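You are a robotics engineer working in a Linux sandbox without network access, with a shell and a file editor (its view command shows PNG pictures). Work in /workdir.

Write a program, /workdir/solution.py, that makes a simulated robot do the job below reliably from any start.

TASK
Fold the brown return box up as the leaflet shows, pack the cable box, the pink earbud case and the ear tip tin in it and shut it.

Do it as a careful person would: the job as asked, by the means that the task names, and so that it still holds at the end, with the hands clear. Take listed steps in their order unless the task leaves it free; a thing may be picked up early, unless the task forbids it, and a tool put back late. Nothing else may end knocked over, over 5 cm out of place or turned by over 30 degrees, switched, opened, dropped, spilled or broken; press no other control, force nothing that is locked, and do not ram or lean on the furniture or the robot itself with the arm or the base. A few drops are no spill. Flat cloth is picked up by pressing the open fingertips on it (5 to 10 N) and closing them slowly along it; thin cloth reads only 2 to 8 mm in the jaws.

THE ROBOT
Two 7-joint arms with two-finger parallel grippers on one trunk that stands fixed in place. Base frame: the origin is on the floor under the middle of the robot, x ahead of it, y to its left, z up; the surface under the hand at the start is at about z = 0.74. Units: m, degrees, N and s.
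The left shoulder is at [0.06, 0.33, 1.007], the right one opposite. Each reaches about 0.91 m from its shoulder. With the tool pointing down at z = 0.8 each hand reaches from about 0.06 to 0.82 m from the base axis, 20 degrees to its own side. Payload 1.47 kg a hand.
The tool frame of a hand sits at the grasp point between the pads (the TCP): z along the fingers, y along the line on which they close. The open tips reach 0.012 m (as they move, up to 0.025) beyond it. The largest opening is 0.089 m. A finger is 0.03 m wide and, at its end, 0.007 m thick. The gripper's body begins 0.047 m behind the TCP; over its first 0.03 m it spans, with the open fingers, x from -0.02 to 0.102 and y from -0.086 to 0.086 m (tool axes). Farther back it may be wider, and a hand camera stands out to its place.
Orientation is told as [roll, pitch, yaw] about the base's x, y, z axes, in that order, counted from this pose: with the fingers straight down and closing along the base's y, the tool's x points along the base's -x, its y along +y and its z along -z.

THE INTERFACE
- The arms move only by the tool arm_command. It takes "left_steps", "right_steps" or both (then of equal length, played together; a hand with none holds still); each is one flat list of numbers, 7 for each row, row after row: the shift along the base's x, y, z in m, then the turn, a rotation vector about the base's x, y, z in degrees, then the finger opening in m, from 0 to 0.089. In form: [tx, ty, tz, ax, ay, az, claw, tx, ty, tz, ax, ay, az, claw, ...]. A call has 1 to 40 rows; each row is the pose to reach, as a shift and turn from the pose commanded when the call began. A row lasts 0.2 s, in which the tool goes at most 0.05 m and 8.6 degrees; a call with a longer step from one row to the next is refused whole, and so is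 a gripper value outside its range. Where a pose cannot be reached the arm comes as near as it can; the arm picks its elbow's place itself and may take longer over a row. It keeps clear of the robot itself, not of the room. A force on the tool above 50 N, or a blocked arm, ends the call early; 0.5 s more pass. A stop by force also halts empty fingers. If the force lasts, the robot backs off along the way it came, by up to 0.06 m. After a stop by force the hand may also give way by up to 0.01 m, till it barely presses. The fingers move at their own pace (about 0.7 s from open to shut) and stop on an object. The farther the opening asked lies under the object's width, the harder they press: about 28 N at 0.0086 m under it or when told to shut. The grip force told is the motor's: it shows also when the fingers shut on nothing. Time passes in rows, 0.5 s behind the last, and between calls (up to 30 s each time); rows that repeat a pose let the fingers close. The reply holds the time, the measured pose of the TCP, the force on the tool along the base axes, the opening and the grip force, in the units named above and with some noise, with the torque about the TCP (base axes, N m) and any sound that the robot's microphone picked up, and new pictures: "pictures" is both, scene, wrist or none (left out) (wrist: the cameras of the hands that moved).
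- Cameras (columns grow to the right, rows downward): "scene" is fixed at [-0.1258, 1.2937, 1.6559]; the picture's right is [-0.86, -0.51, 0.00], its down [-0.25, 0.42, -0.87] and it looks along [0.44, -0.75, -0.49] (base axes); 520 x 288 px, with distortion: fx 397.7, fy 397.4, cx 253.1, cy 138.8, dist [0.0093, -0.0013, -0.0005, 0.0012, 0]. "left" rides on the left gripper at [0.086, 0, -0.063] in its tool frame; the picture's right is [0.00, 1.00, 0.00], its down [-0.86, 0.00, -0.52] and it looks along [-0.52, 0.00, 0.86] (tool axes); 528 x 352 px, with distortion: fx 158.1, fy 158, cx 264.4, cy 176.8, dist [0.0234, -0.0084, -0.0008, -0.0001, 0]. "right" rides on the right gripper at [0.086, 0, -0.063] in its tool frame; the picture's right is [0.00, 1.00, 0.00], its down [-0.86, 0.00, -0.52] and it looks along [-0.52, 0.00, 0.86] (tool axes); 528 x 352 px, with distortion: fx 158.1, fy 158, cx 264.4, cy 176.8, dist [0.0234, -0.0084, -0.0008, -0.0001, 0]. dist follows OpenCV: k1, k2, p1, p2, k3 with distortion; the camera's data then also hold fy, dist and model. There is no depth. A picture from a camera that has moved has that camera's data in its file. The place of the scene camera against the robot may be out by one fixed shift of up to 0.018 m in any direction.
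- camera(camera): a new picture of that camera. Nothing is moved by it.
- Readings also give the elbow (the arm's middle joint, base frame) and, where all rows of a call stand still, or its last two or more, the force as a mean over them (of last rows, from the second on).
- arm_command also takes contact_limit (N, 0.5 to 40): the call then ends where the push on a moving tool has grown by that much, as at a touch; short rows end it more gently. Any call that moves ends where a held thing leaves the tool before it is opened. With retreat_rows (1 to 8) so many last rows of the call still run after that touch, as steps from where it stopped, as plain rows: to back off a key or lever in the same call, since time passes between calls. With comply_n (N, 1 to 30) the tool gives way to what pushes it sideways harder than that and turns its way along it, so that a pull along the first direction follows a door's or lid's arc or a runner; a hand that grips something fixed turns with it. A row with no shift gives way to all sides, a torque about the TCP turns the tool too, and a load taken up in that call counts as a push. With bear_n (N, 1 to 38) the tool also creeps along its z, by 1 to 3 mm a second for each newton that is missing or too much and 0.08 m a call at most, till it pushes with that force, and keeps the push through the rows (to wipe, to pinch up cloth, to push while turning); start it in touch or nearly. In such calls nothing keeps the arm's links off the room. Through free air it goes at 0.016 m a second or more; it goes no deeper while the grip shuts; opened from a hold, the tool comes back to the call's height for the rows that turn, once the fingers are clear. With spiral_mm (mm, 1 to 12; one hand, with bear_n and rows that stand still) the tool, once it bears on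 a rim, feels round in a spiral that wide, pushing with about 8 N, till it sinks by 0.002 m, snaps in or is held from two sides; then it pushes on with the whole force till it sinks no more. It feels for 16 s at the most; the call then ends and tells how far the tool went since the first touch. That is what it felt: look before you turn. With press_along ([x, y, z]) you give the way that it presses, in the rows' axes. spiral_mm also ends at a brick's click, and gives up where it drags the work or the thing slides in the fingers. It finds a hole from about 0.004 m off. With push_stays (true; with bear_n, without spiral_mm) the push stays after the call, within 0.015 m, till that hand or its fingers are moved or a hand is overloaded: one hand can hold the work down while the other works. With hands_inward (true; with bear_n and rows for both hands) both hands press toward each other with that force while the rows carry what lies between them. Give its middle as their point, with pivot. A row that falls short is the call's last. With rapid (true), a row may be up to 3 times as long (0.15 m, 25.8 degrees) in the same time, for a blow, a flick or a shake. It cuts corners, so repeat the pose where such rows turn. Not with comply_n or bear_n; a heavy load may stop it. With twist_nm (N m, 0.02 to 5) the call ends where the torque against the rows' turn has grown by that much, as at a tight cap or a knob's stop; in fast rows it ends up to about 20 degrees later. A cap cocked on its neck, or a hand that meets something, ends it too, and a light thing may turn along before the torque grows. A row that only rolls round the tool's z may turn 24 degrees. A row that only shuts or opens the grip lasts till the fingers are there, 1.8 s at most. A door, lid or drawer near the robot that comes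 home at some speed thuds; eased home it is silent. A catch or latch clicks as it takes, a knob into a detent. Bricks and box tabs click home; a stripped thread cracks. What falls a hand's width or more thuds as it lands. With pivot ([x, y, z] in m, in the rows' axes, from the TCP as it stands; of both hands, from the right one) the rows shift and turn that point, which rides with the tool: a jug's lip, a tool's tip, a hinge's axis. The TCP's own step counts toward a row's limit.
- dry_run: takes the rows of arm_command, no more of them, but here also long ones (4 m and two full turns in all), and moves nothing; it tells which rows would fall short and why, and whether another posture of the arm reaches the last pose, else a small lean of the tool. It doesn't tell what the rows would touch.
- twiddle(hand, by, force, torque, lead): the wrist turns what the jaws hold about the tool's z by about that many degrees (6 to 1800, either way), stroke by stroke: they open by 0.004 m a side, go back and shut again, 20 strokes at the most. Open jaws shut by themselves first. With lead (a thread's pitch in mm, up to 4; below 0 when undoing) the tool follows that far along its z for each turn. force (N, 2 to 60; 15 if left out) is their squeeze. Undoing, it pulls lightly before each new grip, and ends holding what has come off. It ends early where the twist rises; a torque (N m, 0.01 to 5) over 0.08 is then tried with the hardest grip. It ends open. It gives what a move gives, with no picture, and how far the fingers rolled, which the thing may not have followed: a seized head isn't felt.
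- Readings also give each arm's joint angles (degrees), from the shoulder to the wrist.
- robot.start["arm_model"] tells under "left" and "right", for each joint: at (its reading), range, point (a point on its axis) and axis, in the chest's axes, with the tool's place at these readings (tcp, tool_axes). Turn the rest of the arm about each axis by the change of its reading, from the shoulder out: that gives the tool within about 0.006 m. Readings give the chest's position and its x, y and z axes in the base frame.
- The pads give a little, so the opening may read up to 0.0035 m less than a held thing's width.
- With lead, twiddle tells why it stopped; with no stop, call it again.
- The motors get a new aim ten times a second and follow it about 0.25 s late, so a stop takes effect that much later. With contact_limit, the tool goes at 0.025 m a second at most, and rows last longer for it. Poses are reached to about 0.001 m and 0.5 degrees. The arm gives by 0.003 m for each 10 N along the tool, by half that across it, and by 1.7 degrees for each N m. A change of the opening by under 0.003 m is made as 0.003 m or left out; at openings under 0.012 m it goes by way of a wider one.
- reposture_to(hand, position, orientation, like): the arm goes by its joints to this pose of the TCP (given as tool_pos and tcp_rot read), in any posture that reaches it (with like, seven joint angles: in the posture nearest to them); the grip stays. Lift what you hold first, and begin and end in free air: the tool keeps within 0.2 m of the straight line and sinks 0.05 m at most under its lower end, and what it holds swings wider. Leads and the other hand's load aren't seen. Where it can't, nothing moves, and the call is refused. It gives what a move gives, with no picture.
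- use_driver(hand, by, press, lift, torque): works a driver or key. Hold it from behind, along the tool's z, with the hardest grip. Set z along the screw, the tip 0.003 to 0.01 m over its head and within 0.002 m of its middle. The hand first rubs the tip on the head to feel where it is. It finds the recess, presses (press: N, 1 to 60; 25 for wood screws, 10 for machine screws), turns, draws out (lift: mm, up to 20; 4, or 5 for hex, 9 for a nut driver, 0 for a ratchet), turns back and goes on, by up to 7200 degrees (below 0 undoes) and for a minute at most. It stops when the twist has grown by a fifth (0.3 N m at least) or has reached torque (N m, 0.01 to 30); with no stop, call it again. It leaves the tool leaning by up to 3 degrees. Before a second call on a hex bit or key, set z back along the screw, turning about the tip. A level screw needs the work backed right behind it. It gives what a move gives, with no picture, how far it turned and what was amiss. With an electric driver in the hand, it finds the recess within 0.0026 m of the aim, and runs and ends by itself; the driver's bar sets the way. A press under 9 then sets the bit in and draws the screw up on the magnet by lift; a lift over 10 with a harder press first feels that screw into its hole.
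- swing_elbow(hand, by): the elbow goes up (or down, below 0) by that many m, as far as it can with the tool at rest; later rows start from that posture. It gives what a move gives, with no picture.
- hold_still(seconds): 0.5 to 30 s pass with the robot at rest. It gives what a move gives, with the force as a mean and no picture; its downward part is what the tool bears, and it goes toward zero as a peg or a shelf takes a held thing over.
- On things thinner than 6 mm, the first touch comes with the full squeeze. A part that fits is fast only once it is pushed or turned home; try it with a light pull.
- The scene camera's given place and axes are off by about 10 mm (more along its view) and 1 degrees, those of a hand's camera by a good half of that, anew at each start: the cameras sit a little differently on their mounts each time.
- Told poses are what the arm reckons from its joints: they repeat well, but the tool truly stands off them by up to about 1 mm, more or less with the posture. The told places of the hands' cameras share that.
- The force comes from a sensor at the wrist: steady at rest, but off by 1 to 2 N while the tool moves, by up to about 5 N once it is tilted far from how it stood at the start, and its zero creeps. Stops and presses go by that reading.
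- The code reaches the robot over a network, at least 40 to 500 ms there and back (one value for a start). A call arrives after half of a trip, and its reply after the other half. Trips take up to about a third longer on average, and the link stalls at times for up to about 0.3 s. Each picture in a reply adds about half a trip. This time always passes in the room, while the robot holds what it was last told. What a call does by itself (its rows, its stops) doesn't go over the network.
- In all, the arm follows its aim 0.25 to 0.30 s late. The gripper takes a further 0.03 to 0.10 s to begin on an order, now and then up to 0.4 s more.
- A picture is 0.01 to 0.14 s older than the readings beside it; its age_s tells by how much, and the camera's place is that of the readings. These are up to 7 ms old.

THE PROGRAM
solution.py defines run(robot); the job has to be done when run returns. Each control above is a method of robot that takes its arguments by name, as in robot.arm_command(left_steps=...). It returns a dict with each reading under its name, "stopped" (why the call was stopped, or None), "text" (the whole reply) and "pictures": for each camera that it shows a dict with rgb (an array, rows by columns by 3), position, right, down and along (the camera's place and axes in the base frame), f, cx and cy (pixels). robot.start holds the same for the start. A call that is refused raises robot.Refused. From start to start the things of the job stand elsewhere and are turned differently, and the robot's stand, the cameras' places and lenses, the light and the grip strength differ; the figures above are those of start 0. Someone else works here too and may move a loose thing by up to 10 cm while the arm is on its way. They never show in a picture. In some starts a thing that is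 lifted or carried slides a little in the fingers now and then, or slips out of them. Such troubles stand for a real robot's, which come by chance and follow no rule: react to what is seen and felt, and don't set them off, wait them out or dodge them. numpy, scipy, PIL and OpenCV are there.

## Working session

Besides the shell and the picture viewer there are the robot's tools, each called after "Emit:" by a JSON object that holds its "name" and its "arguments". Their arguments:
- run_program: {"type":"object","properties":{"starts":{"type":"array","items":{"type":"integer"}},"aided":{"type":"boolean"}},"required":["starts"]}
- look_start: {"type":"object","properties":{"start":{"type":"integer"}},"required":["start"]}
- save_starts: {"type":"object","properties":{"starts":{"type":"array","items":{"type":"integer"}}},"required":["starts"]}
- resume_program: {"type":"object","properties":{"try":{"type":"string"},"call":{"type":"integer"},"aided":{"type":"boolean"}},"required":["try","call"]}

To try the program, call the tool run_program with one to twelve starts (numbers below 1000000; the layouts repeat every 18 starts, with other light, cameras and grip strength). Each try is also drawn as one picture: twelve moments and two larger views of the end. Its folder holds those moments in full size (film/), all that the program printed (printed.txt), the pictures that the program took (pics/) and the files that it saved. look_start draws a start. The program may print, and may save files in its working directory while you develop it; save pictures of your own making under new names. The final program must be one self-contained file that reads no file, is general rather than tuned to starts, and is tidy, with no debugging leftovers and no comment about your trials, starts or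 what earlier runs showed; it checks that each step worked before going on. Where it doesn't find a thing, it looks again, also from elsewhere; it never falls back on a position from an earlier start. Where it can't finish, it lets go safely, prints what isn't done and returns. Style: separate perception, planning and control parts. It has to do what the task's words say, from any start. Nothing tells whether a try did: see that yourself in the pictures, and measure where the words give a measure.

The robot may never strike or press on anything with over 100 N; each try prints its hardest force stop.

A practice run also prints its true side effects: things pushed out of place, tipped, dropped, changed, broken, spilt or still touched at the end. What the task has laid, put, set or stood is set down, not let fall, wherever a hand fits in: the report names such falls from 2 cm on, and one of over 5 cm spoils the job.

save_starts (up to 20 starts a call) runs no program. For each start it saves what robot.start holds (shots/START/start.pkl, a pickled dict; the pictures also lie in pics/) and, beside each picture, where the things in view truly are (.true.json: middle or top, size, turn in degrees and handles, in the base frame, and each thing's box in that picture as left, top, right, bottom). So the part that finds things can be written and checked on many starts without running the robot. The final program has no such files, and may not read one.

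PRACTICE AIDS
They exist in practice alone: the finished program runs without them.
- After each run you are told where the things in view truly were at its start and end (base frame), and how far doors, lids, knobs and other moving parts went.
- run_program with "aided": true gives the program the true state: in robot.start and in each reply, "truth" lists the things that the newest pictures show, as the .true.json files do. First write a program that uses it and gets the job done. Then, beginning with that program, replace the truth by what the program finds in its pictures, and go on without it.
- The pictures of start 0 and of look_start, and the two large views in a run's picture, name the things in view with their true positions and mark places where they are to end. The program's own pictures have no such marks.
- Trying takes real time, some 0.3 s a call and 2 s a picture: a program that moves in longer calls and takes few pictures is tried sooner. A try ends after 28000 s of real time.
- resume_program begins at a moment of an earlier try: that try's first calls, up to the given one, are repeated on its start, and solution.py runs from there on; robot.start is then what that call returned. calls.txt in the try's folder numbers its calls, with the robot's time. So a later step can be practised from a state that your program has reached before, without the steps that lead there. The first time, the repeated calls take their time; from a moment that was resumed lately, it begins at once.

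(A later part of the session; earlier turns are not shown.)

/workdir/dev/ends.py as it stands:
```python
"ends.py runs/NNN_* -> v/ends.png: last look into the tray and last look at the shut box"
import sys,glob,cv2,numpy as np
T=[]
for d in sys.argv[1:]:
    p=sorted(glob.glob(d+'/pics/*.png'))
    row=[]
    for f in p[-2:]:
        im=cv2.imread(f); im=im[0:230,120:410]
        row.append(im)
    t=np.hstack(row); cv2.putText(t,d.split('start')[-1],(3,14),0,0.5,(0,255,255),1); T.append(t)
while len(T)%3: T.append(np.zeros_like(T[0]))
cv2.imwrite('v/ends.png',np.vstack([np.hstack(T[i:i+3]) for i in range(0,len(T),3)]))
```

```bash
cd /workdir && md5sum solution.py && wc solution.py && ls runs | tail -20 && python3 dev/ends.py runs/069_* && ls -la v/ends.png
```

```text
fc65348bc80eefffd988b21a2c99a4ce  solution.py
 2116 11980 99250 solution.py
066_start1025
066_start31022
066_start31023
066_start31024
066_start31025
066_start31026
066_start31027
068_start64
069_start31026
069_start31027
069_start47000
069_start47001
069_start47002
069_start47003
069_start47004
069_start47005
069_start47006
069_start47007
069_start47008
069_start47009
-rw-r--r-- 1 agent agent 2319202 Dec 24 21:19 v/ends.png
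```

View /workdir/v/ends.png

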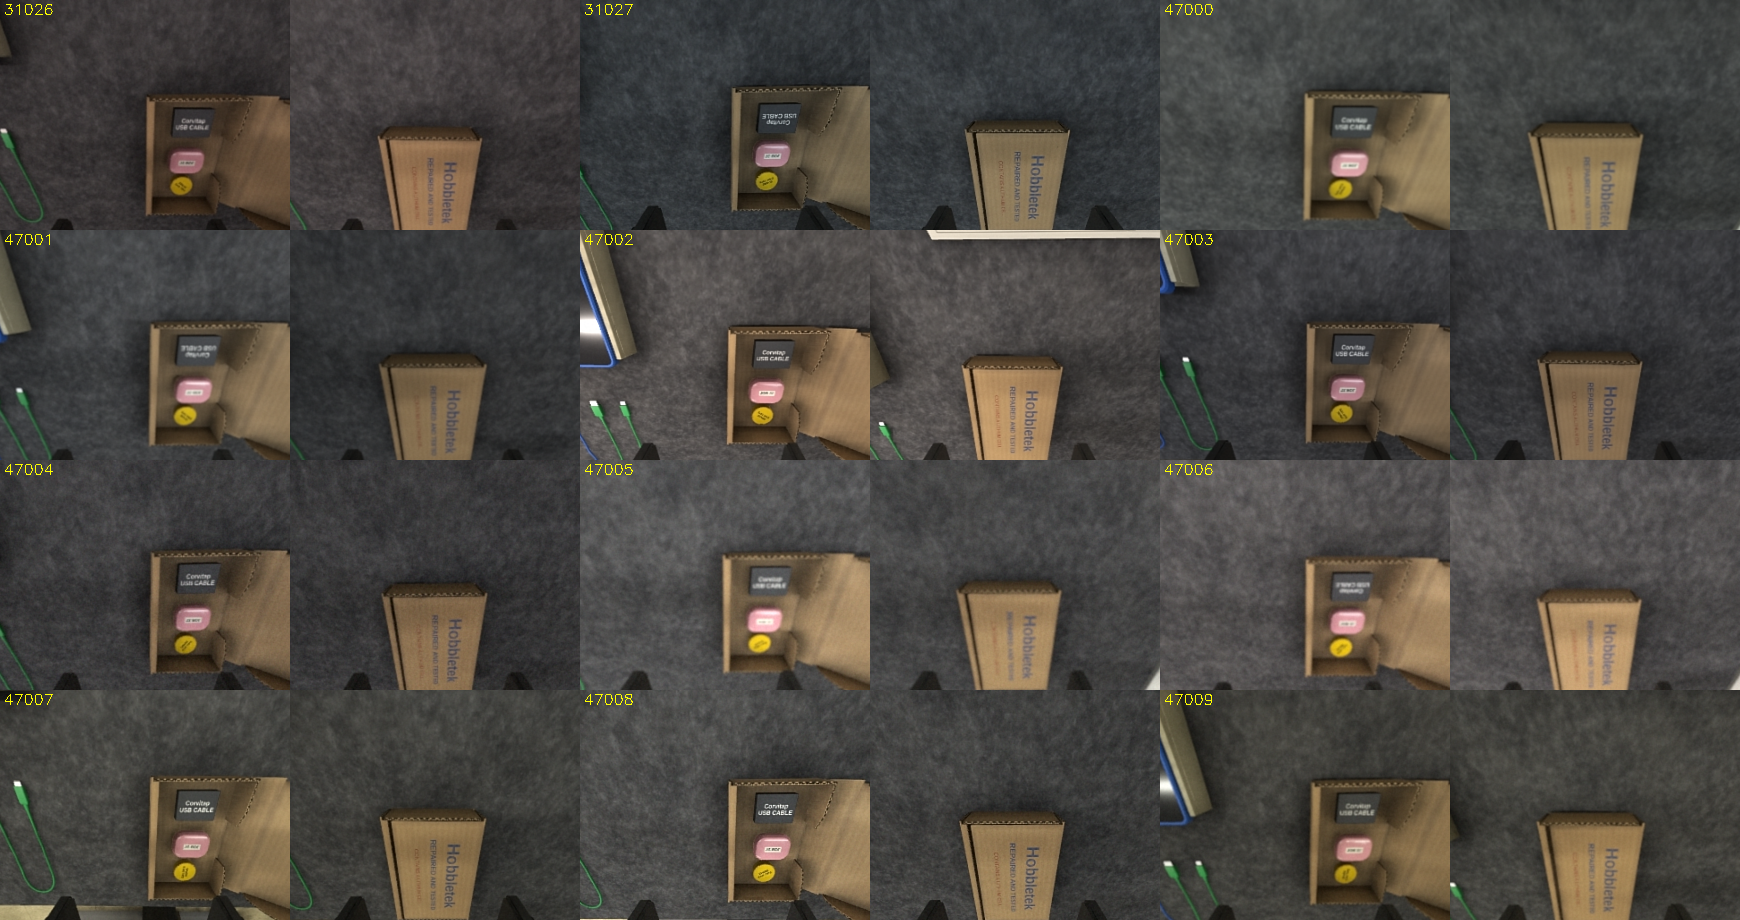

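```bash
cd /workdir && cat dev/ends.py && ls runs/069_start47009 runs/069_start47009/film && cat runs/069_start47009/printed.txt | tail -30
```

```text
"ends.py runs/NNN_* -> v/ends.png: last look into the tray and last look at the shut box"
import sys,glob,cv2,numpy as np
T=[]
for d in sys.argv[1:]:
    p=sorted(glob.glob(d+'/pics/*.png'))
    row=[]
    for f in p[-2:]:
        im=cv2.imread(f); im=im[0:230,120:410]
        row.append(im)
    t=np.hstack(row); cv2.putText(t,d.split('start')[-1],(3,14),0,0.5,(0,255,255),1); T.append(t)
while len(T)%3: T.append(np.zeros_like(T[0]))
cv2.imwrite('v/ends.png',np.vstack([np.hstack(T[i:i+3]) for i in range(0,len(T),3)]))
runs/069_start47009:
calls.txt
film
film.png
pics
printed.txt
solution.py

runs/069_start47009/film:
00_0s.png
01_26s.png
02_64s.png
03_90s.png
04_133s.png
05_178s.png
06_260s.png
07_327s.png
08_452s.png
09_563s.png
10_740s.png
11_802s.png
```

View /workdir/runs/069_start47009/film.png

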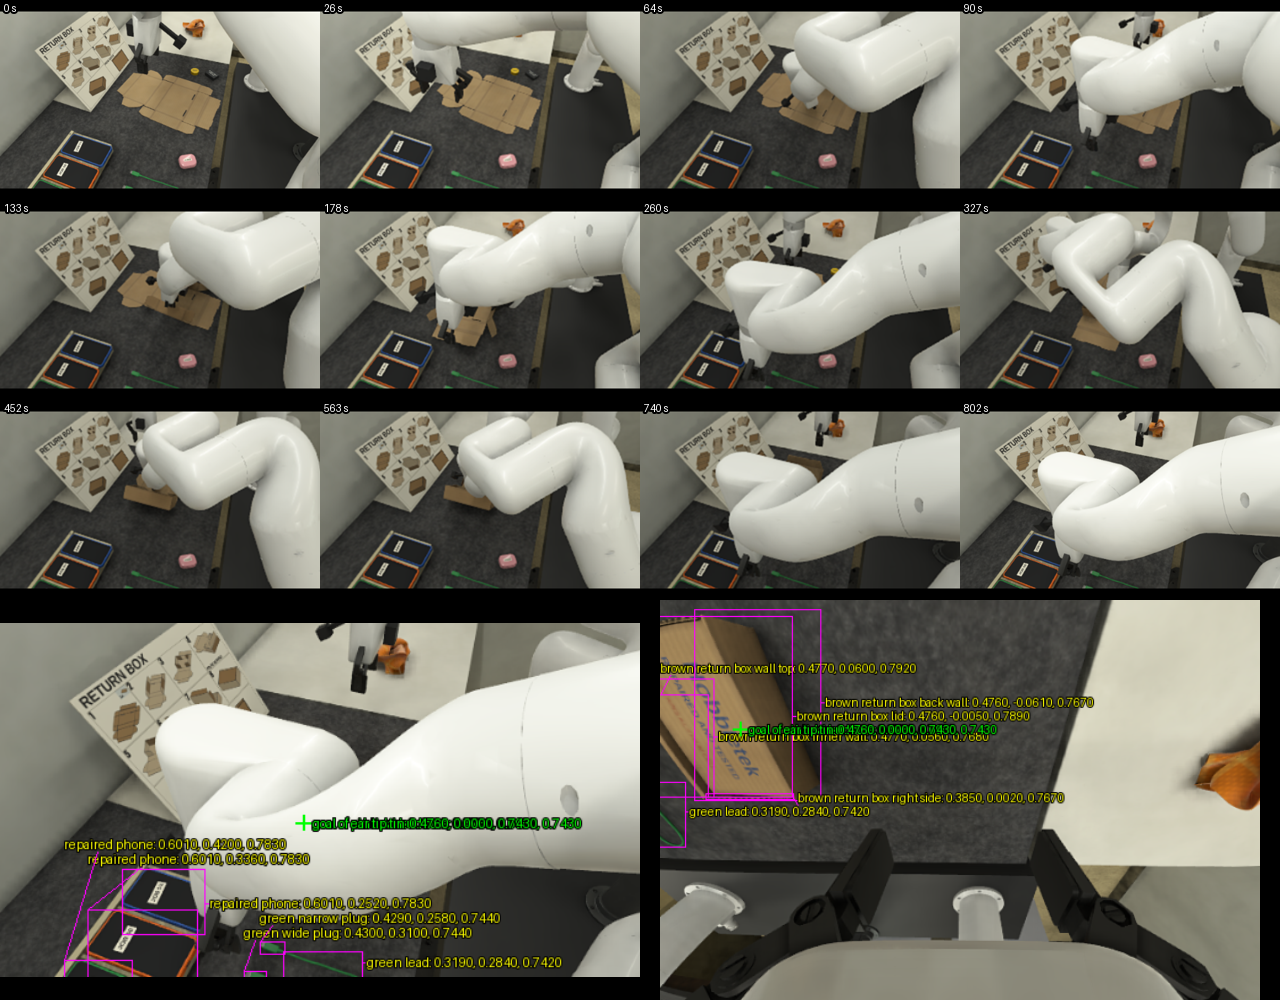

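```bash
cd /workdir && for s in 31026 31027 47002 47005; do echo == $s; cat runs/069_start$s/printed.txt; done
```

```text
== 31026
raise the right side: stopped in row 5 (right hand): the held thing left the tool; the commanded pose is now the measured one
pack the cable box: the jaws missed the cable box
pack the cable box: stopped in row 21 (right hand): the held thing left the tool; the commanded pose is now the measured one
== 31027
pack the earbud case: a finger met something beside the earbud case
== 47002
raise the right side: the jaws missed the earbud case
== 47005
raise the right side: a finger met something beside the cable box
```

```bash
cd /workdir && cat dev/where.py | head -40; cat dev/mont.py | head -20; for s in 47002 47005 31027; do echo == $s; ls runs/069_start$s/pics/*.png | xargs -n1 basename | tr '\n' ' '; echo; done
```

```text
"where.py run pic... : where the things are in these pictures (uncalibrated)"
import sys,json,cv2,numpy as np
exec(''.join(open(f'/workdir/src/{n}.py').read() for n in ('a_geometry','b_perception')))
def view(run,name):
    p=json.load(open(f'{run}/pics/{name}.json')); p['rgb']=cv2.imread(f'{run}/pics/{name}.png')[...,::-1]
    h=name.split('_')[1]
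    return View(p,h,np.array([[0,0,5000,1.]]),{x:np.zeros(6) for x in HANDS})
if __name__=='__main__':
  for n in sys.argv[2:]:
    v=view(sys.argv[1],n)
    print(n,[(t.name,round(f.x),round(f.y),round(f.yaw)) for t in THINGS if (f:=find_thing([v],t))])
"mont.py run cols name... -> v/f.png"
import sys,cv2,numpy as np
run,c=sys.argv[1],int(sys.argv[2]); T=[]
for f in sys.argv[3:]:
    im=cv2.imread(f'{run}/pics/{f}.png'); cv2.putText(im,f,(3,14),0,0.5,(0,255,255),1); T.append(im)
while len(T)%c: T.append(np.zeros_like(T[0]))
cv2.imwrite('v/f.png',np.vstack([np.hstack(T[i:i+c]) for i in range(0,len(T),c)]))
== 47002
000_left.png 000_right.png 000_scene.png 008_left.png 009_right.png 011_left.png 012_right.png 016_left.png 017_right.png 021_right.png 033_left.png 034_right.png 037_left.png 038_right.png 045_left.png 062_right.png 080_right.png 086_right.png 107_right.png 113_right.png 127_right.png 132_left.png 137_left.png 157_left.png 162_right.png 176_right.png 180_right.png 190_right.png 202_right.png 209_left.png 214_left.png 226_left.png 228_left.png 249_left.png 266_right.png 268_right.png 279_right.png 283_right.png 289_right.png 306_right.png 308_right.png 325_right.png 327_right.png 344_right.png 349_right.png 358_right.png 361_right.png 364_right.png 377_right.png 380_left.png 383_left.png 396_left.png 399_right.png 402_right.png 415_right.png 418_left.png 435_left.png 
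== 47005
000_left.png 000_right.png 000_scene.png 008_left.png 009_right.png 012_left.png 013_right.png 017_left.png 034_right.png 046_left.png 047_right.png 054_right.png 073_right.png 079_right.png 099_right.png 106_left.png 112_left.png 132_left.png 137_right.png 156_right.png 161_right.png 166_right.png 178_right.png 185_left.png 190_left.png 202_left.png 204_left.png 225_left.png 244_right.png 246_right.png 257_right.png 261_right.png 266_right.png 284_right.png 286_right.png 303_right.png 305_right.png 322_right.png 328_right.png 336_right.png 339_right.png 342_right.png 356_right.png 359_left.png 363_left.png 375_left.png 378_right.png 382_right.png 394_right.png 397_left.png 417_left.png 
== 31027
000_left.png 000_right.png 000_scene.png 008_left.png 009_right.png 011_left.png 012_right.png 016_right.png 033_right.png 051_right.png 058_right.png 080_right.png 087_left.png 093_left.png 113_left.png 119_right.png 138_right.png 143_right.png 148_right.png 160_right.png 167_left.png 172_left.png 184_left.png 187_left.png 208_left.png 226_right.png 228_right.png 239_right.png 243_right.png 248_right.png 266_right.png 268_right.png 285_right.png 287_right.png 304_right.png 310_right.png 318_right.png 321_right.png 325_right.png 338_right.png 342_left.png 345_left.png 354_left.png 355_right.png 360_left.png 364_left.png 376_left.png 379_right.png 383_right.png 395_right.png 398_left.png 419_left.png 
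```

Emit:
{"name": "run_program", "arguments": {"starts": [47010,47011,47012,47013,47014,47015,47016,47017,47018,47019,47020,47021]}}

```text
start 47010: the program ran to its end; ended at 845 s after 356 calls; force stops 0; side effects: none; picture: runs/070_start47010/film.png
truly, at the start (base frame, m): brown return box middle [0.469, -0.068, 0.741], turned -62.0 degrees; cable box middle [0.553, -0.308, 0.749], turned -105.0 degrees; brown return box inside top [0.471, -0.067, 0.743], turned -62.0 degrees; pink earbud case middle [0.41, 0.196, 0.751], turned 74.0 degrees; ear tip tin middle [0.385, -0.311, 0.748], turned -47.0 degrees; brown return box left back ear middle [0.491, 0.076, 0.741], turned to 0.0 degrees (shut 90.0, open 0.0); brown return box left lid wing middle [0.571, 0.105, 0.741], turned to 0.0 degrees (shut 90.0, open 0.0); brown return box right front ear middle [0.446, -0.212, 0.741], turned to -0.0 degrees (shut 90.0, open 0.0); brown return box left side middle [0.415, 0.035, 0.741], turned to 0.0 degrees (shut 90.0, open 0.0); brown return box back wall middle [0.546, -0.027, 0.741], turned to -0.0 degrees (shut 90.0, open 0.0); brown return box right side middle [0.524, -0.171, 0.741], turned to 0.0 degrees (shut 90.0, open 0.0); brown return box lid middle [0.618, 0.011, 0.741], turned to -0.0 degrees (shut 90.0, open 0.0); brown return box left front ear middle [0.337, -0.006, 0.741], turned to -0.0 degrees (shut 90.0, open 0.0); brown return box lid flap middle [0.686, 0.047, 0.741], turned to 0.0 degrees (shut 90.0, open 0.0); brown return box right back ear middle [0.6, -0.13, 0.741], turned to 0.0 degrees (shut 90.0, open 0.0); green narrow plug middle [0.529, 0.308, 0.744], turned -90.0 degrees
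truly, at the end (base frame, m): brown return box middle [0.502, 0.028, 0.741], turned -179.0 degrees; brown return box inside top [0.502, 0.026, 0.743], turned -179.0 degrees; green lead middle [0.419, 0.334, 0.742]; green narrow plug middle [0.529, 0.308, 0.744], turned -90.0 degrees; green wide plug middle [0.53, 0.36, 0.744], turned -90.0 degrees; blue lead middle [0.42, 0.452, 0.742]; blue narrow plug middle [0.529, 0.426, 0.744], turned -90.0 degrees; blue wide plug middle [0.53, 0.478, 0.744], turned -90.0 degrees; brown return box wall top middle [0.501, 0.087, 0.792], turned to 84.4 degrees (shut 90.0, open 0.0); brown return box back wall middle [0.502, -0.035, 0.767], turned to 87.5 degrees (shut 90.0, open 0.0); brown return box front wall middle [0.501, 0.09, 0.767], turned to 89.5 degrees (shut 90.0, open 0.0); brown return box inner wall middle [0.501, 0.083, 0.768], turned to 94.8 degrees (shut 90.0, open 0.0); repaired phone middle [0.701, 0.302, 0.783], turned -90.0 degrees; repaired phone middle [0.701, 0.386, 0.783], turned -90.0 degrees; brown return box lid middle [0.502, 0.021, 0.792], turned to 92.2 degrees (shut 90.0, open 0.0); brown return box right side middle [0.411, 0.027, 0.767], turned to 91.4 degrees (shut 90.0, open 0.0)
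truly, parts that move: brown return box left back ear turns from 90 (shut) to 0 (open) degrees: 0 at the start, -73.5 to 160.5 on the way, 89.8 at the end; brown return box left lid wing turns from 90 (shut) to 0 (open) degrees: 0 at the start, 0 to 163.9 on the way, 95.3 at the end; brown return box right front ear turns from 90 (shut) to 0 (open) degrees: -0 at the start, -70.4 to 159.9 on the way, 89.6 at the end; brown return box left side turns from 90 (shut) to 0 (open) degrees: 0 at the start, 0 to 159.3 on the way, 91.4 at the end; brown return box back wall turns from 90 (shut) to 0 (open) degrees: -0 at the start, -1.4 to 90.5 on the way, 87.5 at the end; brown return box right side turns from 90 (shut) to 0 (open) degrees: 0 at the start, 0 to 158.3 on the way, 91.4 at the end; brown return box lid turns from 90 (shut) to 0 (open) degrees: -0 at the start, -0.4 to 92.2 on the way, 92.2 at the end; brown return box left front ear turns from 90 (shut) to 0 (open) degrees: -0 at the start, -73.5 to 157.7 on the way, 89.6 at the end
pack the cable box: the jaws missed the cable box

start 47011: the program ran to its end; ended at 819 s after 353 calls; force stops 0; side effects: none; picture: runs/070_start47011/film.png
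truly, at the start (base frame, m): brown return box middle [0.435, -0.039, 0.741], turned -115.0 degrees; cable box middle [0.46, -0.249, 0.749], turned -28.0 degrees; brown return box inside top [0.437, -0.039, 0.743], turned -115.0 degrees; pink earbud case middle [0.323, 0.188, 0.751], turned -126.0 degrees; ear tip tin middle [0.376, -0.232, 0.748], turned 103.0 degrees; brown return box left side middle [0.484, 0.068, 0.741], turned to 0.0 degrees (shut 90.0, open 0.0); brown return box left front ear middle [0.404, 0.104, 0.741], turned to -0.0 degrees (shut 90.0, open 0.0); brown return box right back ear middle [0.465, -0.18, 0.741], turned to 0.0 degrees (shut 90.0, open 0.0); brown return box left back ear middle [0.562, 0.031, 0.741], turned to 0.0 degrees (shut 90.0, open 0.0); brown return box front wall middle [0.356, -0.002, 0.741], turned to -0.0 degrees (shut 90.0, open 0.0); brown return box right lid wing middle [0.547, -0.206, 0.741], turned to 0.0 degrees (shut 90.0, open 0.0); brown return box wall top middle [0.33, 0.009, 0.741], turned to -0.0 degrees (shut 90.0, open 0.0); brown return box right side middle [0.387, -0.145, 0.741], turned to 0.0 degrees (shut 90.0, open 0.0); brown return box inner wall middle [0.305, 0.021, 0.741], turned to -0.0 degrees (shut 90.0, open 0.0); brown return box back wall middle [0.514, -0.075, 0.741], turned to -0.0 degrees (shut 90.0, open 0.0); brown return box left lid wing middle [0.635, -0.014, 0.741], turned to 0.0 degrees (shut 90.0, open 0.0)
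truly, at the end (base frame, m): brown return box inside top [0.501, 0.025, 0.743], turned 179.0 degrees; green narrow plug middle [0.479, 0.358, 0.744], turned -90.0 degrees; green lead middle [0.369, 0.384, 0.742]; green wide plug middle [0.48, 0.41, 0.744], turned -90.0 degrees; blue narrow plug middle [0.479, 0.476, 0.744], turned -90.0 degrees; repaired phone middle [0.651, 0.352, 0.783], turned -90.0 degrees; blue lead middle [0.37, 0.502, 0.742]; brown return box wall top middle [0.502, 0.085, 0.792], turned to 84.0 degrees (shut 90.0, open 0.0); blue wide plug middle [0.48, 0.528, 0.744], turned -90.0 degrees; brown return box back wall middle [0.5, -0.036, 0.767], turned to 87.5 degrees (shut 90.0, open 0.0); brown return box front wall middle [0.502, 0.088, 0.767], turned to 89.5 degrees (shut 90.0, open 0.0); repaired phone middle [0.651, 0.436, 0.783], turned -90.0 degrees; brown return box inner wall middle [0.502, 0.081, 0.768], turned to 95.2 degrees (shut 90.0, open 0.0); brown return box lid middle [0.501, 0.019, 0.791], turned to 92.9 degrees (shut 90.0, open 0.0); brown return box right side middle [0.41, 0.028, 0.767], turned to 91.4 degrees (shut 90.0, open 0.0); brown return box left lid wing middle [0.586, 0.021, 0.773], turned to 94.3 degrees (shut 90.0, open 0.0)
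truly, parts that move: brown return box left side turns from 90 (shut) to 0 (open) degrees: 0 at the start, 0 to 158.2 on the way, 91.4 at the end; brown return box left front ear turns from 90 (shut) to 0 (open) degrees: -0 at the start, -70 to 158.8 on the way, 89.6 at the end; brown return box right back ear turns from 90 (shut) to 0 (open) degrees: 0 at the start, -73.3 to 161 on the way, 89.5 at the end; brown return box left back ear turns from 90 (shut) to 0 (open) degrees: 0 at the start, -70 to 160.3 on the way, 89.5 at the end; brown return box front wall turns from 90 (shut) to 0 (open) degrees: -0 at the start, -0.1 to 90.5 on the way, 89.5 at the end; brown return box right lid wing turns from 90 (shut) to 0 (open) degrees: 0 at the start, 0 to 163.6 on the way, 95 at the end; brown return box wall top turns from 90 (shut) to 0 (open) degrees: -0 at the start, -0 to 98.8 on the way, 84 at the end; brown return box right side turns from 90 (shut) to 0 (open) degrees: 0 at the start, 0 to 159.3 on the way, 91.4 at the end

start 47012: the program ran to its end; ended at 866 s after 380 calls; force stops 0; side effects: none; picture: runs/070_start47012/film.png
truly, at the start (base frame, m): brown return box middle [0.361, -0.012, 0.741], turned -52.0 degrees; cable box middle [0.497, -0.204, 0.749], turned -103.0 degrees; brown return box inside top [0.362, -0.011, 0.743], turned -52.0 degrees; pink earbud case middle [0.339, 0.248, 0.751], turned -150.0 degrees; ear tip tin middle [0.262, -0.23, 0.748], turned 157.0 degrees; brown return box left back ear middle [0.358, 0.133, 0.741], turned to 0.0 degrees (shut 90.0, open 0.0); brown return box back wall middle [0.43, 0.041, 0.741], turned to -0.0 degrees (shut 90.0, open 0.0); brown return box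 left side middle [0.29, 0.08, 0.741], turned to -0.0 degrees (shut 90.0, open 0.0); brown return box left lid wing middle [0.432, 0.176, 0.741], turned to 0.0 degrees (shut 90.0, open 0.0); brown return box lid middle [0.494, 0.09, 0.741], turned to -0.0 degrees (shut 90.0, open 0.0); brown return box right side middle [0.432, -0.105, 0.741], turned to 0.0 degrees (shut 90.0, open 0.0); brown return box right front ear middle [0.363, -0.158, 0.741], turned to -0.0 degrees (shut 90.0, open 0.0); brown return box left front ear middle [0.221, 0.027, 0.741], turned to -0.0 degrees (shut 90.0, open 0.0); brown return box lid flap middle [0.555, 0.137, 0.741], turned to 0.0 degrees (shut 90.0, open 0.0); brown return box front wall middle [0.292, -0.065, 0.741], turned to -0.0 degrees (shut 90.0, open 0.0); brown return box right back ear middle [0.5, -0.052, 0.741], turned to 0.0 degrees (shut 90.0, open 0.0)
truly, at the end (base frame, m): brown return box inside top [0.473, 0.02, 0.743], turned 180.0 degrees; green narrow plug middle [0.429, 0.358, 0.744], turned -90.0 degrees; green wide plug middle [0.43, 0.41, 0.744], turned -90.0 degrees; repaired phone middle [0.601, 0.352, 0.783], turned -90.0 degrees; green lead middle [0.32, 0.384, 0.742]; blue narrow plug middle [0.429, 0.476, 0.744], turned -90.0 degrees; repaired phone middle [0.601, 0.436, 0.783], turned -90.0 degrees; brown return box wall top middle [0.473, 0.08, 0.792], turned to 83.9 degrees (shut 90.0, open 0.0); brown return box front wall middle [0.473, 0.083, 0.767], turned to 89.5 degrees (shut 90.0, open 0.0); brown return box back wall middle [0.473, -0.041, 0.767], turned to 87.5 degrees (shut 90.0, open 0.0); blue wide plug middle [0.43, 0.528, 0.744], turned -90.0 degrees; brown return box inner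 wall middle [0.473, 0.076, 0.768], turned to 95.3 degrees (shut 90.0, open 0.0); blue lead middle [0.32, 0.502, 0.742]; repaired phone middle [0.601, 0.52, 0.783], turned -90.0 degrees; brown return box lid middle [0.473, 0.015, 0.792], turned to 92.2 degrees (shut 90.0, open 0.0); brown return box right side middle [0.382, 0.022, 0.767], turned to 91.4 degrees (shut 90.0, open 0.0)
truly, parts that move: brown return box left back ear turns from 90 (shut) to 0 (open) degrees: 0 at the start, -69.5 to 159.3 on the way, 89.5 at the end; brown return box back wall turns from 90 (shut) to 0 (open) degrees: -0 at the start, -0.8 to 90.5 on the way, 87.5 at the end; brown return box left side turns from 90 (shut) to 0 (open) degrees: -0 at the start, -0 to 158.1 on the way, 91.3 at the end; brown return box left lid wing turns from 90 (shut) to 0 (open) degrees: 0 at the start, 0 to 162.6 on the way, 94.3 at the end; brown return box lid turns from 90 (shut) to 0 (open) degrees: -0 at the start, -0.7 to 92.2 on the way, 92.2 at the end; brown return box right side turns from 90 (shut) to 0 (open) degrees: 0 at the start, 0 to 158.9 on the way, 91.4 at the end; brown return box right front ear turns from 90 (shut) to 0 (open) degrees: -0 at the start, -72 to 160.5 on the way, 89.6 at the end; brown return box left front ear turns from 90 (shut) to 0 (open) degrees: -0 at the start, -69.5 to 158.8 on the way, 89.6 at the end
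pack the earbud case: stopped in row 6 (left hand): the held thing left the tool; the commanded pose is now the measured one

start 47013: the program ran to its end; ended at 803 s after 346 calls; force stops 0; side effects: none; picture: runs/070_start47013/film.png
truly, at the start (base frame, m): brown return box middle [0.457, 0.022, 0.741], turned -82.0 degrees; cable box middle [0.579, -0.162, 0.749], turned 64.0 degrees; brown return box inside top [0.459, 0.022, 0.743], turned -82.0 degrees; pink earbud case middle [0.434, 0.263, 0.751], turned 13.0 degrees; ear tip tin middle [0.469, -0.174, 0.748], turned 39.0 degrees; brown return box right side middle [0.473, -0.094, 0.741], turned to -0.0 degrees (shut 90.0, open 0.0); brown return box right front ear middle [0.386, -0.105, 0.741], turned to -0.0 degrees (shut 90.0, open 0.0); brown return box right back ear middle [0.558, -0.082, 0.741], turned to 0.0 degrees (shut 90.0, open 0.0); brown return box left side middle [0.442, 0.137, 0.741], turned to 0.0 degrees (shut 90.0, open 0.0); brown return box left front ear middle [0.355, 0.126, 0.741], turned to -0.0 degrees (shut 90.0, open 0.0); brown return box front wall middle [0.371, 0.01, 0.741], turned to -0.0 degrees (shut 90.0, open 0.0); brown return box left back ear middle [0.527, 0.149, 0.741], turned to 0.0 degrees (shut 90.0, open 0.0); brown return box wall top middle [0.343, 0.007, 0.741], turned to -0.0 degrees (shut 90.0, open 0.0); brown return box inner wall middle [0.316, 0.003, 0.741], turned to -0.0 degrees (shut 90.0, open 0.0); brown return box back wall middle [0.543, 0.033, 0.741], turned to -0.0 degrees (shut 90.0, open 0.0); brown return box right lid wing middle [0.641, -0.06, 0.741], turned to 0.0 degrees (shut 90.0, open 0.0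)
truly, at the end (base frame, m): brown return box middle [0.509, 0.022, 0.741], turned -180.0 degrees; brown return box inside top [0.509, 0.02, 0.743], turned -180.0 degrees; green lead middle [0.469, 0.484, 0.742]; brown return box wall top middle [0.509, 0.081, 0.792], turned to 84.5 degrees (shut 90.0, open 0.0); green narrow plug middle [0.579, 0.458, 0.744], turned -90.0 degrees; brown return box back wall middle [0.509, -0.041, 0.767], turned to 87.5 degrees (shut 90.0, open 0.0); brown return box front wall middle [0.508, 0.084, 0.767], turned to 89.5 degrees (shut 90.0, open 0.0); brown return box inner wall middle [0.509, 0.077, 0.768], turned to 94.6 degrees (shut 90.0, open 0.0); brown return box lid flap middle [0.509, 0.072, 0.771], turned to 87.4 degrees (shut 90.0, open 0.0); brown return box lid middle [0.509, 0.015, 0.792], turned to 92.2 degrees (shut 90.0, open 0.0); brown return box right lid wing middle [0.423, 0.018, 0.774], turned to 94.8 degrees (shut 90.0, open 0.0); brown return box right side middle [0.418, 0.022, 0.767], turned to 91.4 degrees (shut 90.0, open 0.0); duster middle [0.583, -0.516, 0.761], its own corners [[0.541, -0.433, 0.751], [0.58, -0.485, 0.741], [0.683, -0.572, 0.754], [0.547, -0.442, 0.762]], 21% lying open; blue lead middle [0.47, 0.602, 0.742]; brown return box left lid wing middle [0.594, 0.018, 0.774], turned to 94.6 degrees (shut 90.0, open 0.0); brown return box left side middle [0.6, 0.022, 0.767], turned to 91.4 degrees (shut 90.0, open 0.0)
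truly, parts that move: brown return box right side turns from 90 (shut) to 0 (open) degrees: -0 at the start, -0 to 159.2 on the way, 91.4 at the end; brown return box right front ear turns from 90 (shut) to 0 (open) degrees: -0 at the start, -73 to 159.7 on the way, 89.6 at the end; brown return box right back ear turns from 90 (shut) to 0 (open) degrees: 0 at the start, -73 to 160.3 on the way, 89.5 at the end; brown return box left side turns from 90 (shut) to 0 (open) degrees: 0 at the start, 0 to 159.2 on the way, 91.4 at the end; brown return box left front ear turns from 90 (shut) to 0 (open) degrees: -0 at the start, -73.2 to 158 on the way, 89.6 at the end; brown return box front wall turns from 90 (shut) to 0 (open) degrees: -0 at the start, -0.1 to 90.5 on the way, 89.5 at the end; brown return box left back ear turns from 90 (shut) to 0 (open) degrees: 0 at the start, -73.1 to 159.1 on the way, 89.5 at the end; brown return box wall top turns from 90 (shut) to 0 (open) degrees: -0 at the start, -0 to 98.7 on the way, 84.5 at the end

start 47014: the program ran to its end; ended at 855 s after 337 calls; force stops 0; side effects: none; picture: runs/070_start47014/film.png
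truly, at the start (base frame, m): brown return box middle [0.573, -0.144, 0.741], turned -76.0 degrees; cable box middle [0.733, -0.306, 0.749], turned 100.0 degrees; brown return box inside top [0.575, -0.144, 0.743], turned -76.0 degrees; pink earbud case middle [0.64, 0.113, 0.751], turned 5.0 degrees; ear tip tin middle [0.401, -0.34, 0.748], turned 43.0 degrees; brown return box right front ear middle [0.517, -0.279, 0.741], turned to -0.0 degrees (shut 90.0, open 0.0); brown return box left front ear middle [0.46, -0.053, 0.741], turned to -0.0 degrees (shut 90.0, open 0.0); brown return box right side middle [0.602, -0.258, 0.741], turned to 0.0 degrees (shut 90.0, open 0.0); brown return box left side middle [0.545, -0.031, 0.741], turned to 0.0 degrees (shut 90.0, open 0.0); duster middle [0.583, -0.666, 0.761], its own corners [[0.541, -0.583, 0.751], [0.58, -0.635, 0.741], [0.683, -0.722, 0.754], [0.547, -0.592, 0.762]], 21% lying open; brown return box inner wall middle [0.435, -0.179, 0.741], turned to -0.0 degrees (shut 90.0, open 0.0); brown return box wall top middle [0.462, -0.173, 0.741], turned to -0.0 degrees (shut 90.0, open 0.0); brown return box front wall middle [0.489, -0.166, 0.741], turned to -0.0 degrees (shut 90.0, open 0.0); brown return box left back ear middle [0.629, -0.01, 0.741], turned to 0.0 degrees (shut 90.0, open 0.0); brown return box right back ear middle [0.685, -0.236, 0.741], turned to 0.0 degrees (shut 90.0, open 0.0)
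truly, at the end (base frame, m): brown return box inside top [0.512, 0.025, 0.743], turned 179.0 degrees; green lead middle [0.469, 0.334, 0.742]; blue lead middle [0.47, 0.452, 0.742]; green narrow plug middle [0.579, 0.308, 0.744], turned -90.0 degrees; green wide plug middle [0.58, 0.36, 0.744], turned -90.0 degrees; blue narrow plug middle [0.579, 0.426, 0.744], turned -90.0 degrees; brown return box wall top middle [0.513, 0.085, 0.792], turned to 83.6 degrees (shut 90.0, open 0.0); blue wide plug middle [0.58, 0.478, 0.744], turned -90.0 degrees; brown return box back wall middle [0.511, -0.036, 0.767], turned to 87.4 degrees (shut 90.0, open 0.0); brown return box front wall middle [0.513, 0.088, 0.767], turned to 89.5 degrees (shut 90.0, open 0.0); brown return box inner wall middle [0.513, 0.081, 0.768], turned to 95.5 degrees (shut 90.0, open 0.0); brown return box lid flap middle [0.513, 0.077, 0.773], turned to 88.2 degrees (shut 90.0, open 0.0); brown return box lid middle [0.512, 0.019, 0.793], turned to 91.3 degrees (shut 90.0, open 0.0); brown return box right side middle [0.421, 0.028, 0.767], turned to 91.4 degrees (shut 90.0, open 0.0); repaired phone middle [0.751, 0.302, 0.783], turned -90.0 degrees; brown return box left lid wing middle [0.598, 0.021, 0.775], turned to 94.6 degrees (shut 90.0, open 0.0)
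truly, parts that move: brown return box right front ear turns from 90 (shut) to 0 (open) degrees: -0 at the start, -70.9 to 160.2 on the way, 89.6 at the end; brown return box left front ear turns from 90 (shut) to 0 (open) degrees: -0 at the start, -68.7 to 156.4 on the way, 89.6 at the end; brown return box right side turns from 90 (shut) to 0 (open) degrees: 0 at the start, 0 to 158.5 on the way, 91.4 at the end; brown return box left side turns from 90 (shut) to 0 (open) degrees: 0 at the start, 0 to 157.8 on the way, 91.4 at the end; brown return box inner wall turns from 90 (shut) to 0 (open) degrees: -0 at the start, -0 to 109 on the way, 95.5 at the end; brown return box wall top turns from 90 (shut) to 0 (open) degrees: -0 at the start, -0 to 98.8 on the way, 83.6 at the end; brown return box front wall turns from 90 (shut) to 0 (open) degrees: -0 at the start, -0.1 to 90.5 on the way, 89.5 at the end; brown return box left back ear turns from 90 (shut) to 0 (open) degrees: 0 at the start, -68.7 to 159.3 on the way, 89.5 at the end

start 47015: the program ran to its end; ended at 858 s after 380 calls; force stops 0; side effects: none; picture: runs/070_start47015/film.png
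truly, at the start (base frame, m): brown return box middle [0.382, -0.115, 0.741], turned -89.0 degrees; cable box middle [0.632, -0.36, 0.749], turned 6.0 degrees; brown return box inside top [0.384, -0.115, 0.743], turned -89.0 degrees; pink earbud case middle [0.373, 0.125, 0.751], turned 87.0 degrees; ear tip tin middle [0.505, -0.321, 0.748], turned 172.0 degrees; brown return box left back ear middle [0.465, 0.004, 0.741], turned to 0.0 degrees (shut 90.0, open 0.0); brown return box left side middle [0.379, 0.002, 0.741], turned to 0.0 degrees (shut 90.0, open 0.0); brown return box left lid wing middle [0.55, -0.005, 0.741], turned to 0.0 degrees (shut 90.0, open 0.0); brown return box back wall middle [0.469, -0.113, 0.741], turned to -0.0 degrees (shut 90.0, open 0.0); brown return box lid middle [0.55, -0.111, 0.741], turned to -0.0 degrees (shut 90.0, open 0.0); brown return box left front ear middle [0.292, -0.001, 0.741], turned to -0.0 degrees (shut 90.0, open 0.0); brown return box lid flap middle [0.627, -0.109, 0.741], turned to -0.0 degrees (shut 90.0, open 0.0); brown return box front wall middle [0.295, -0.117, 0.741], turned to -0.0 degrees (shut 90.0, open 0.0); brown return box wall top middle [0.267, -0.118, 0.741], turned to -0.0 degrees (shut 90.0, open 0.0); brown return box right back ear middle [0.471, -0.229, 0.741], turned to 0.0 degrees (shut 90.0, open 0.0); brown return box right lid wing middle [0.556, -0.216, 0.741], turned to 0.0 degrees (shut 90.0, open 0.0)
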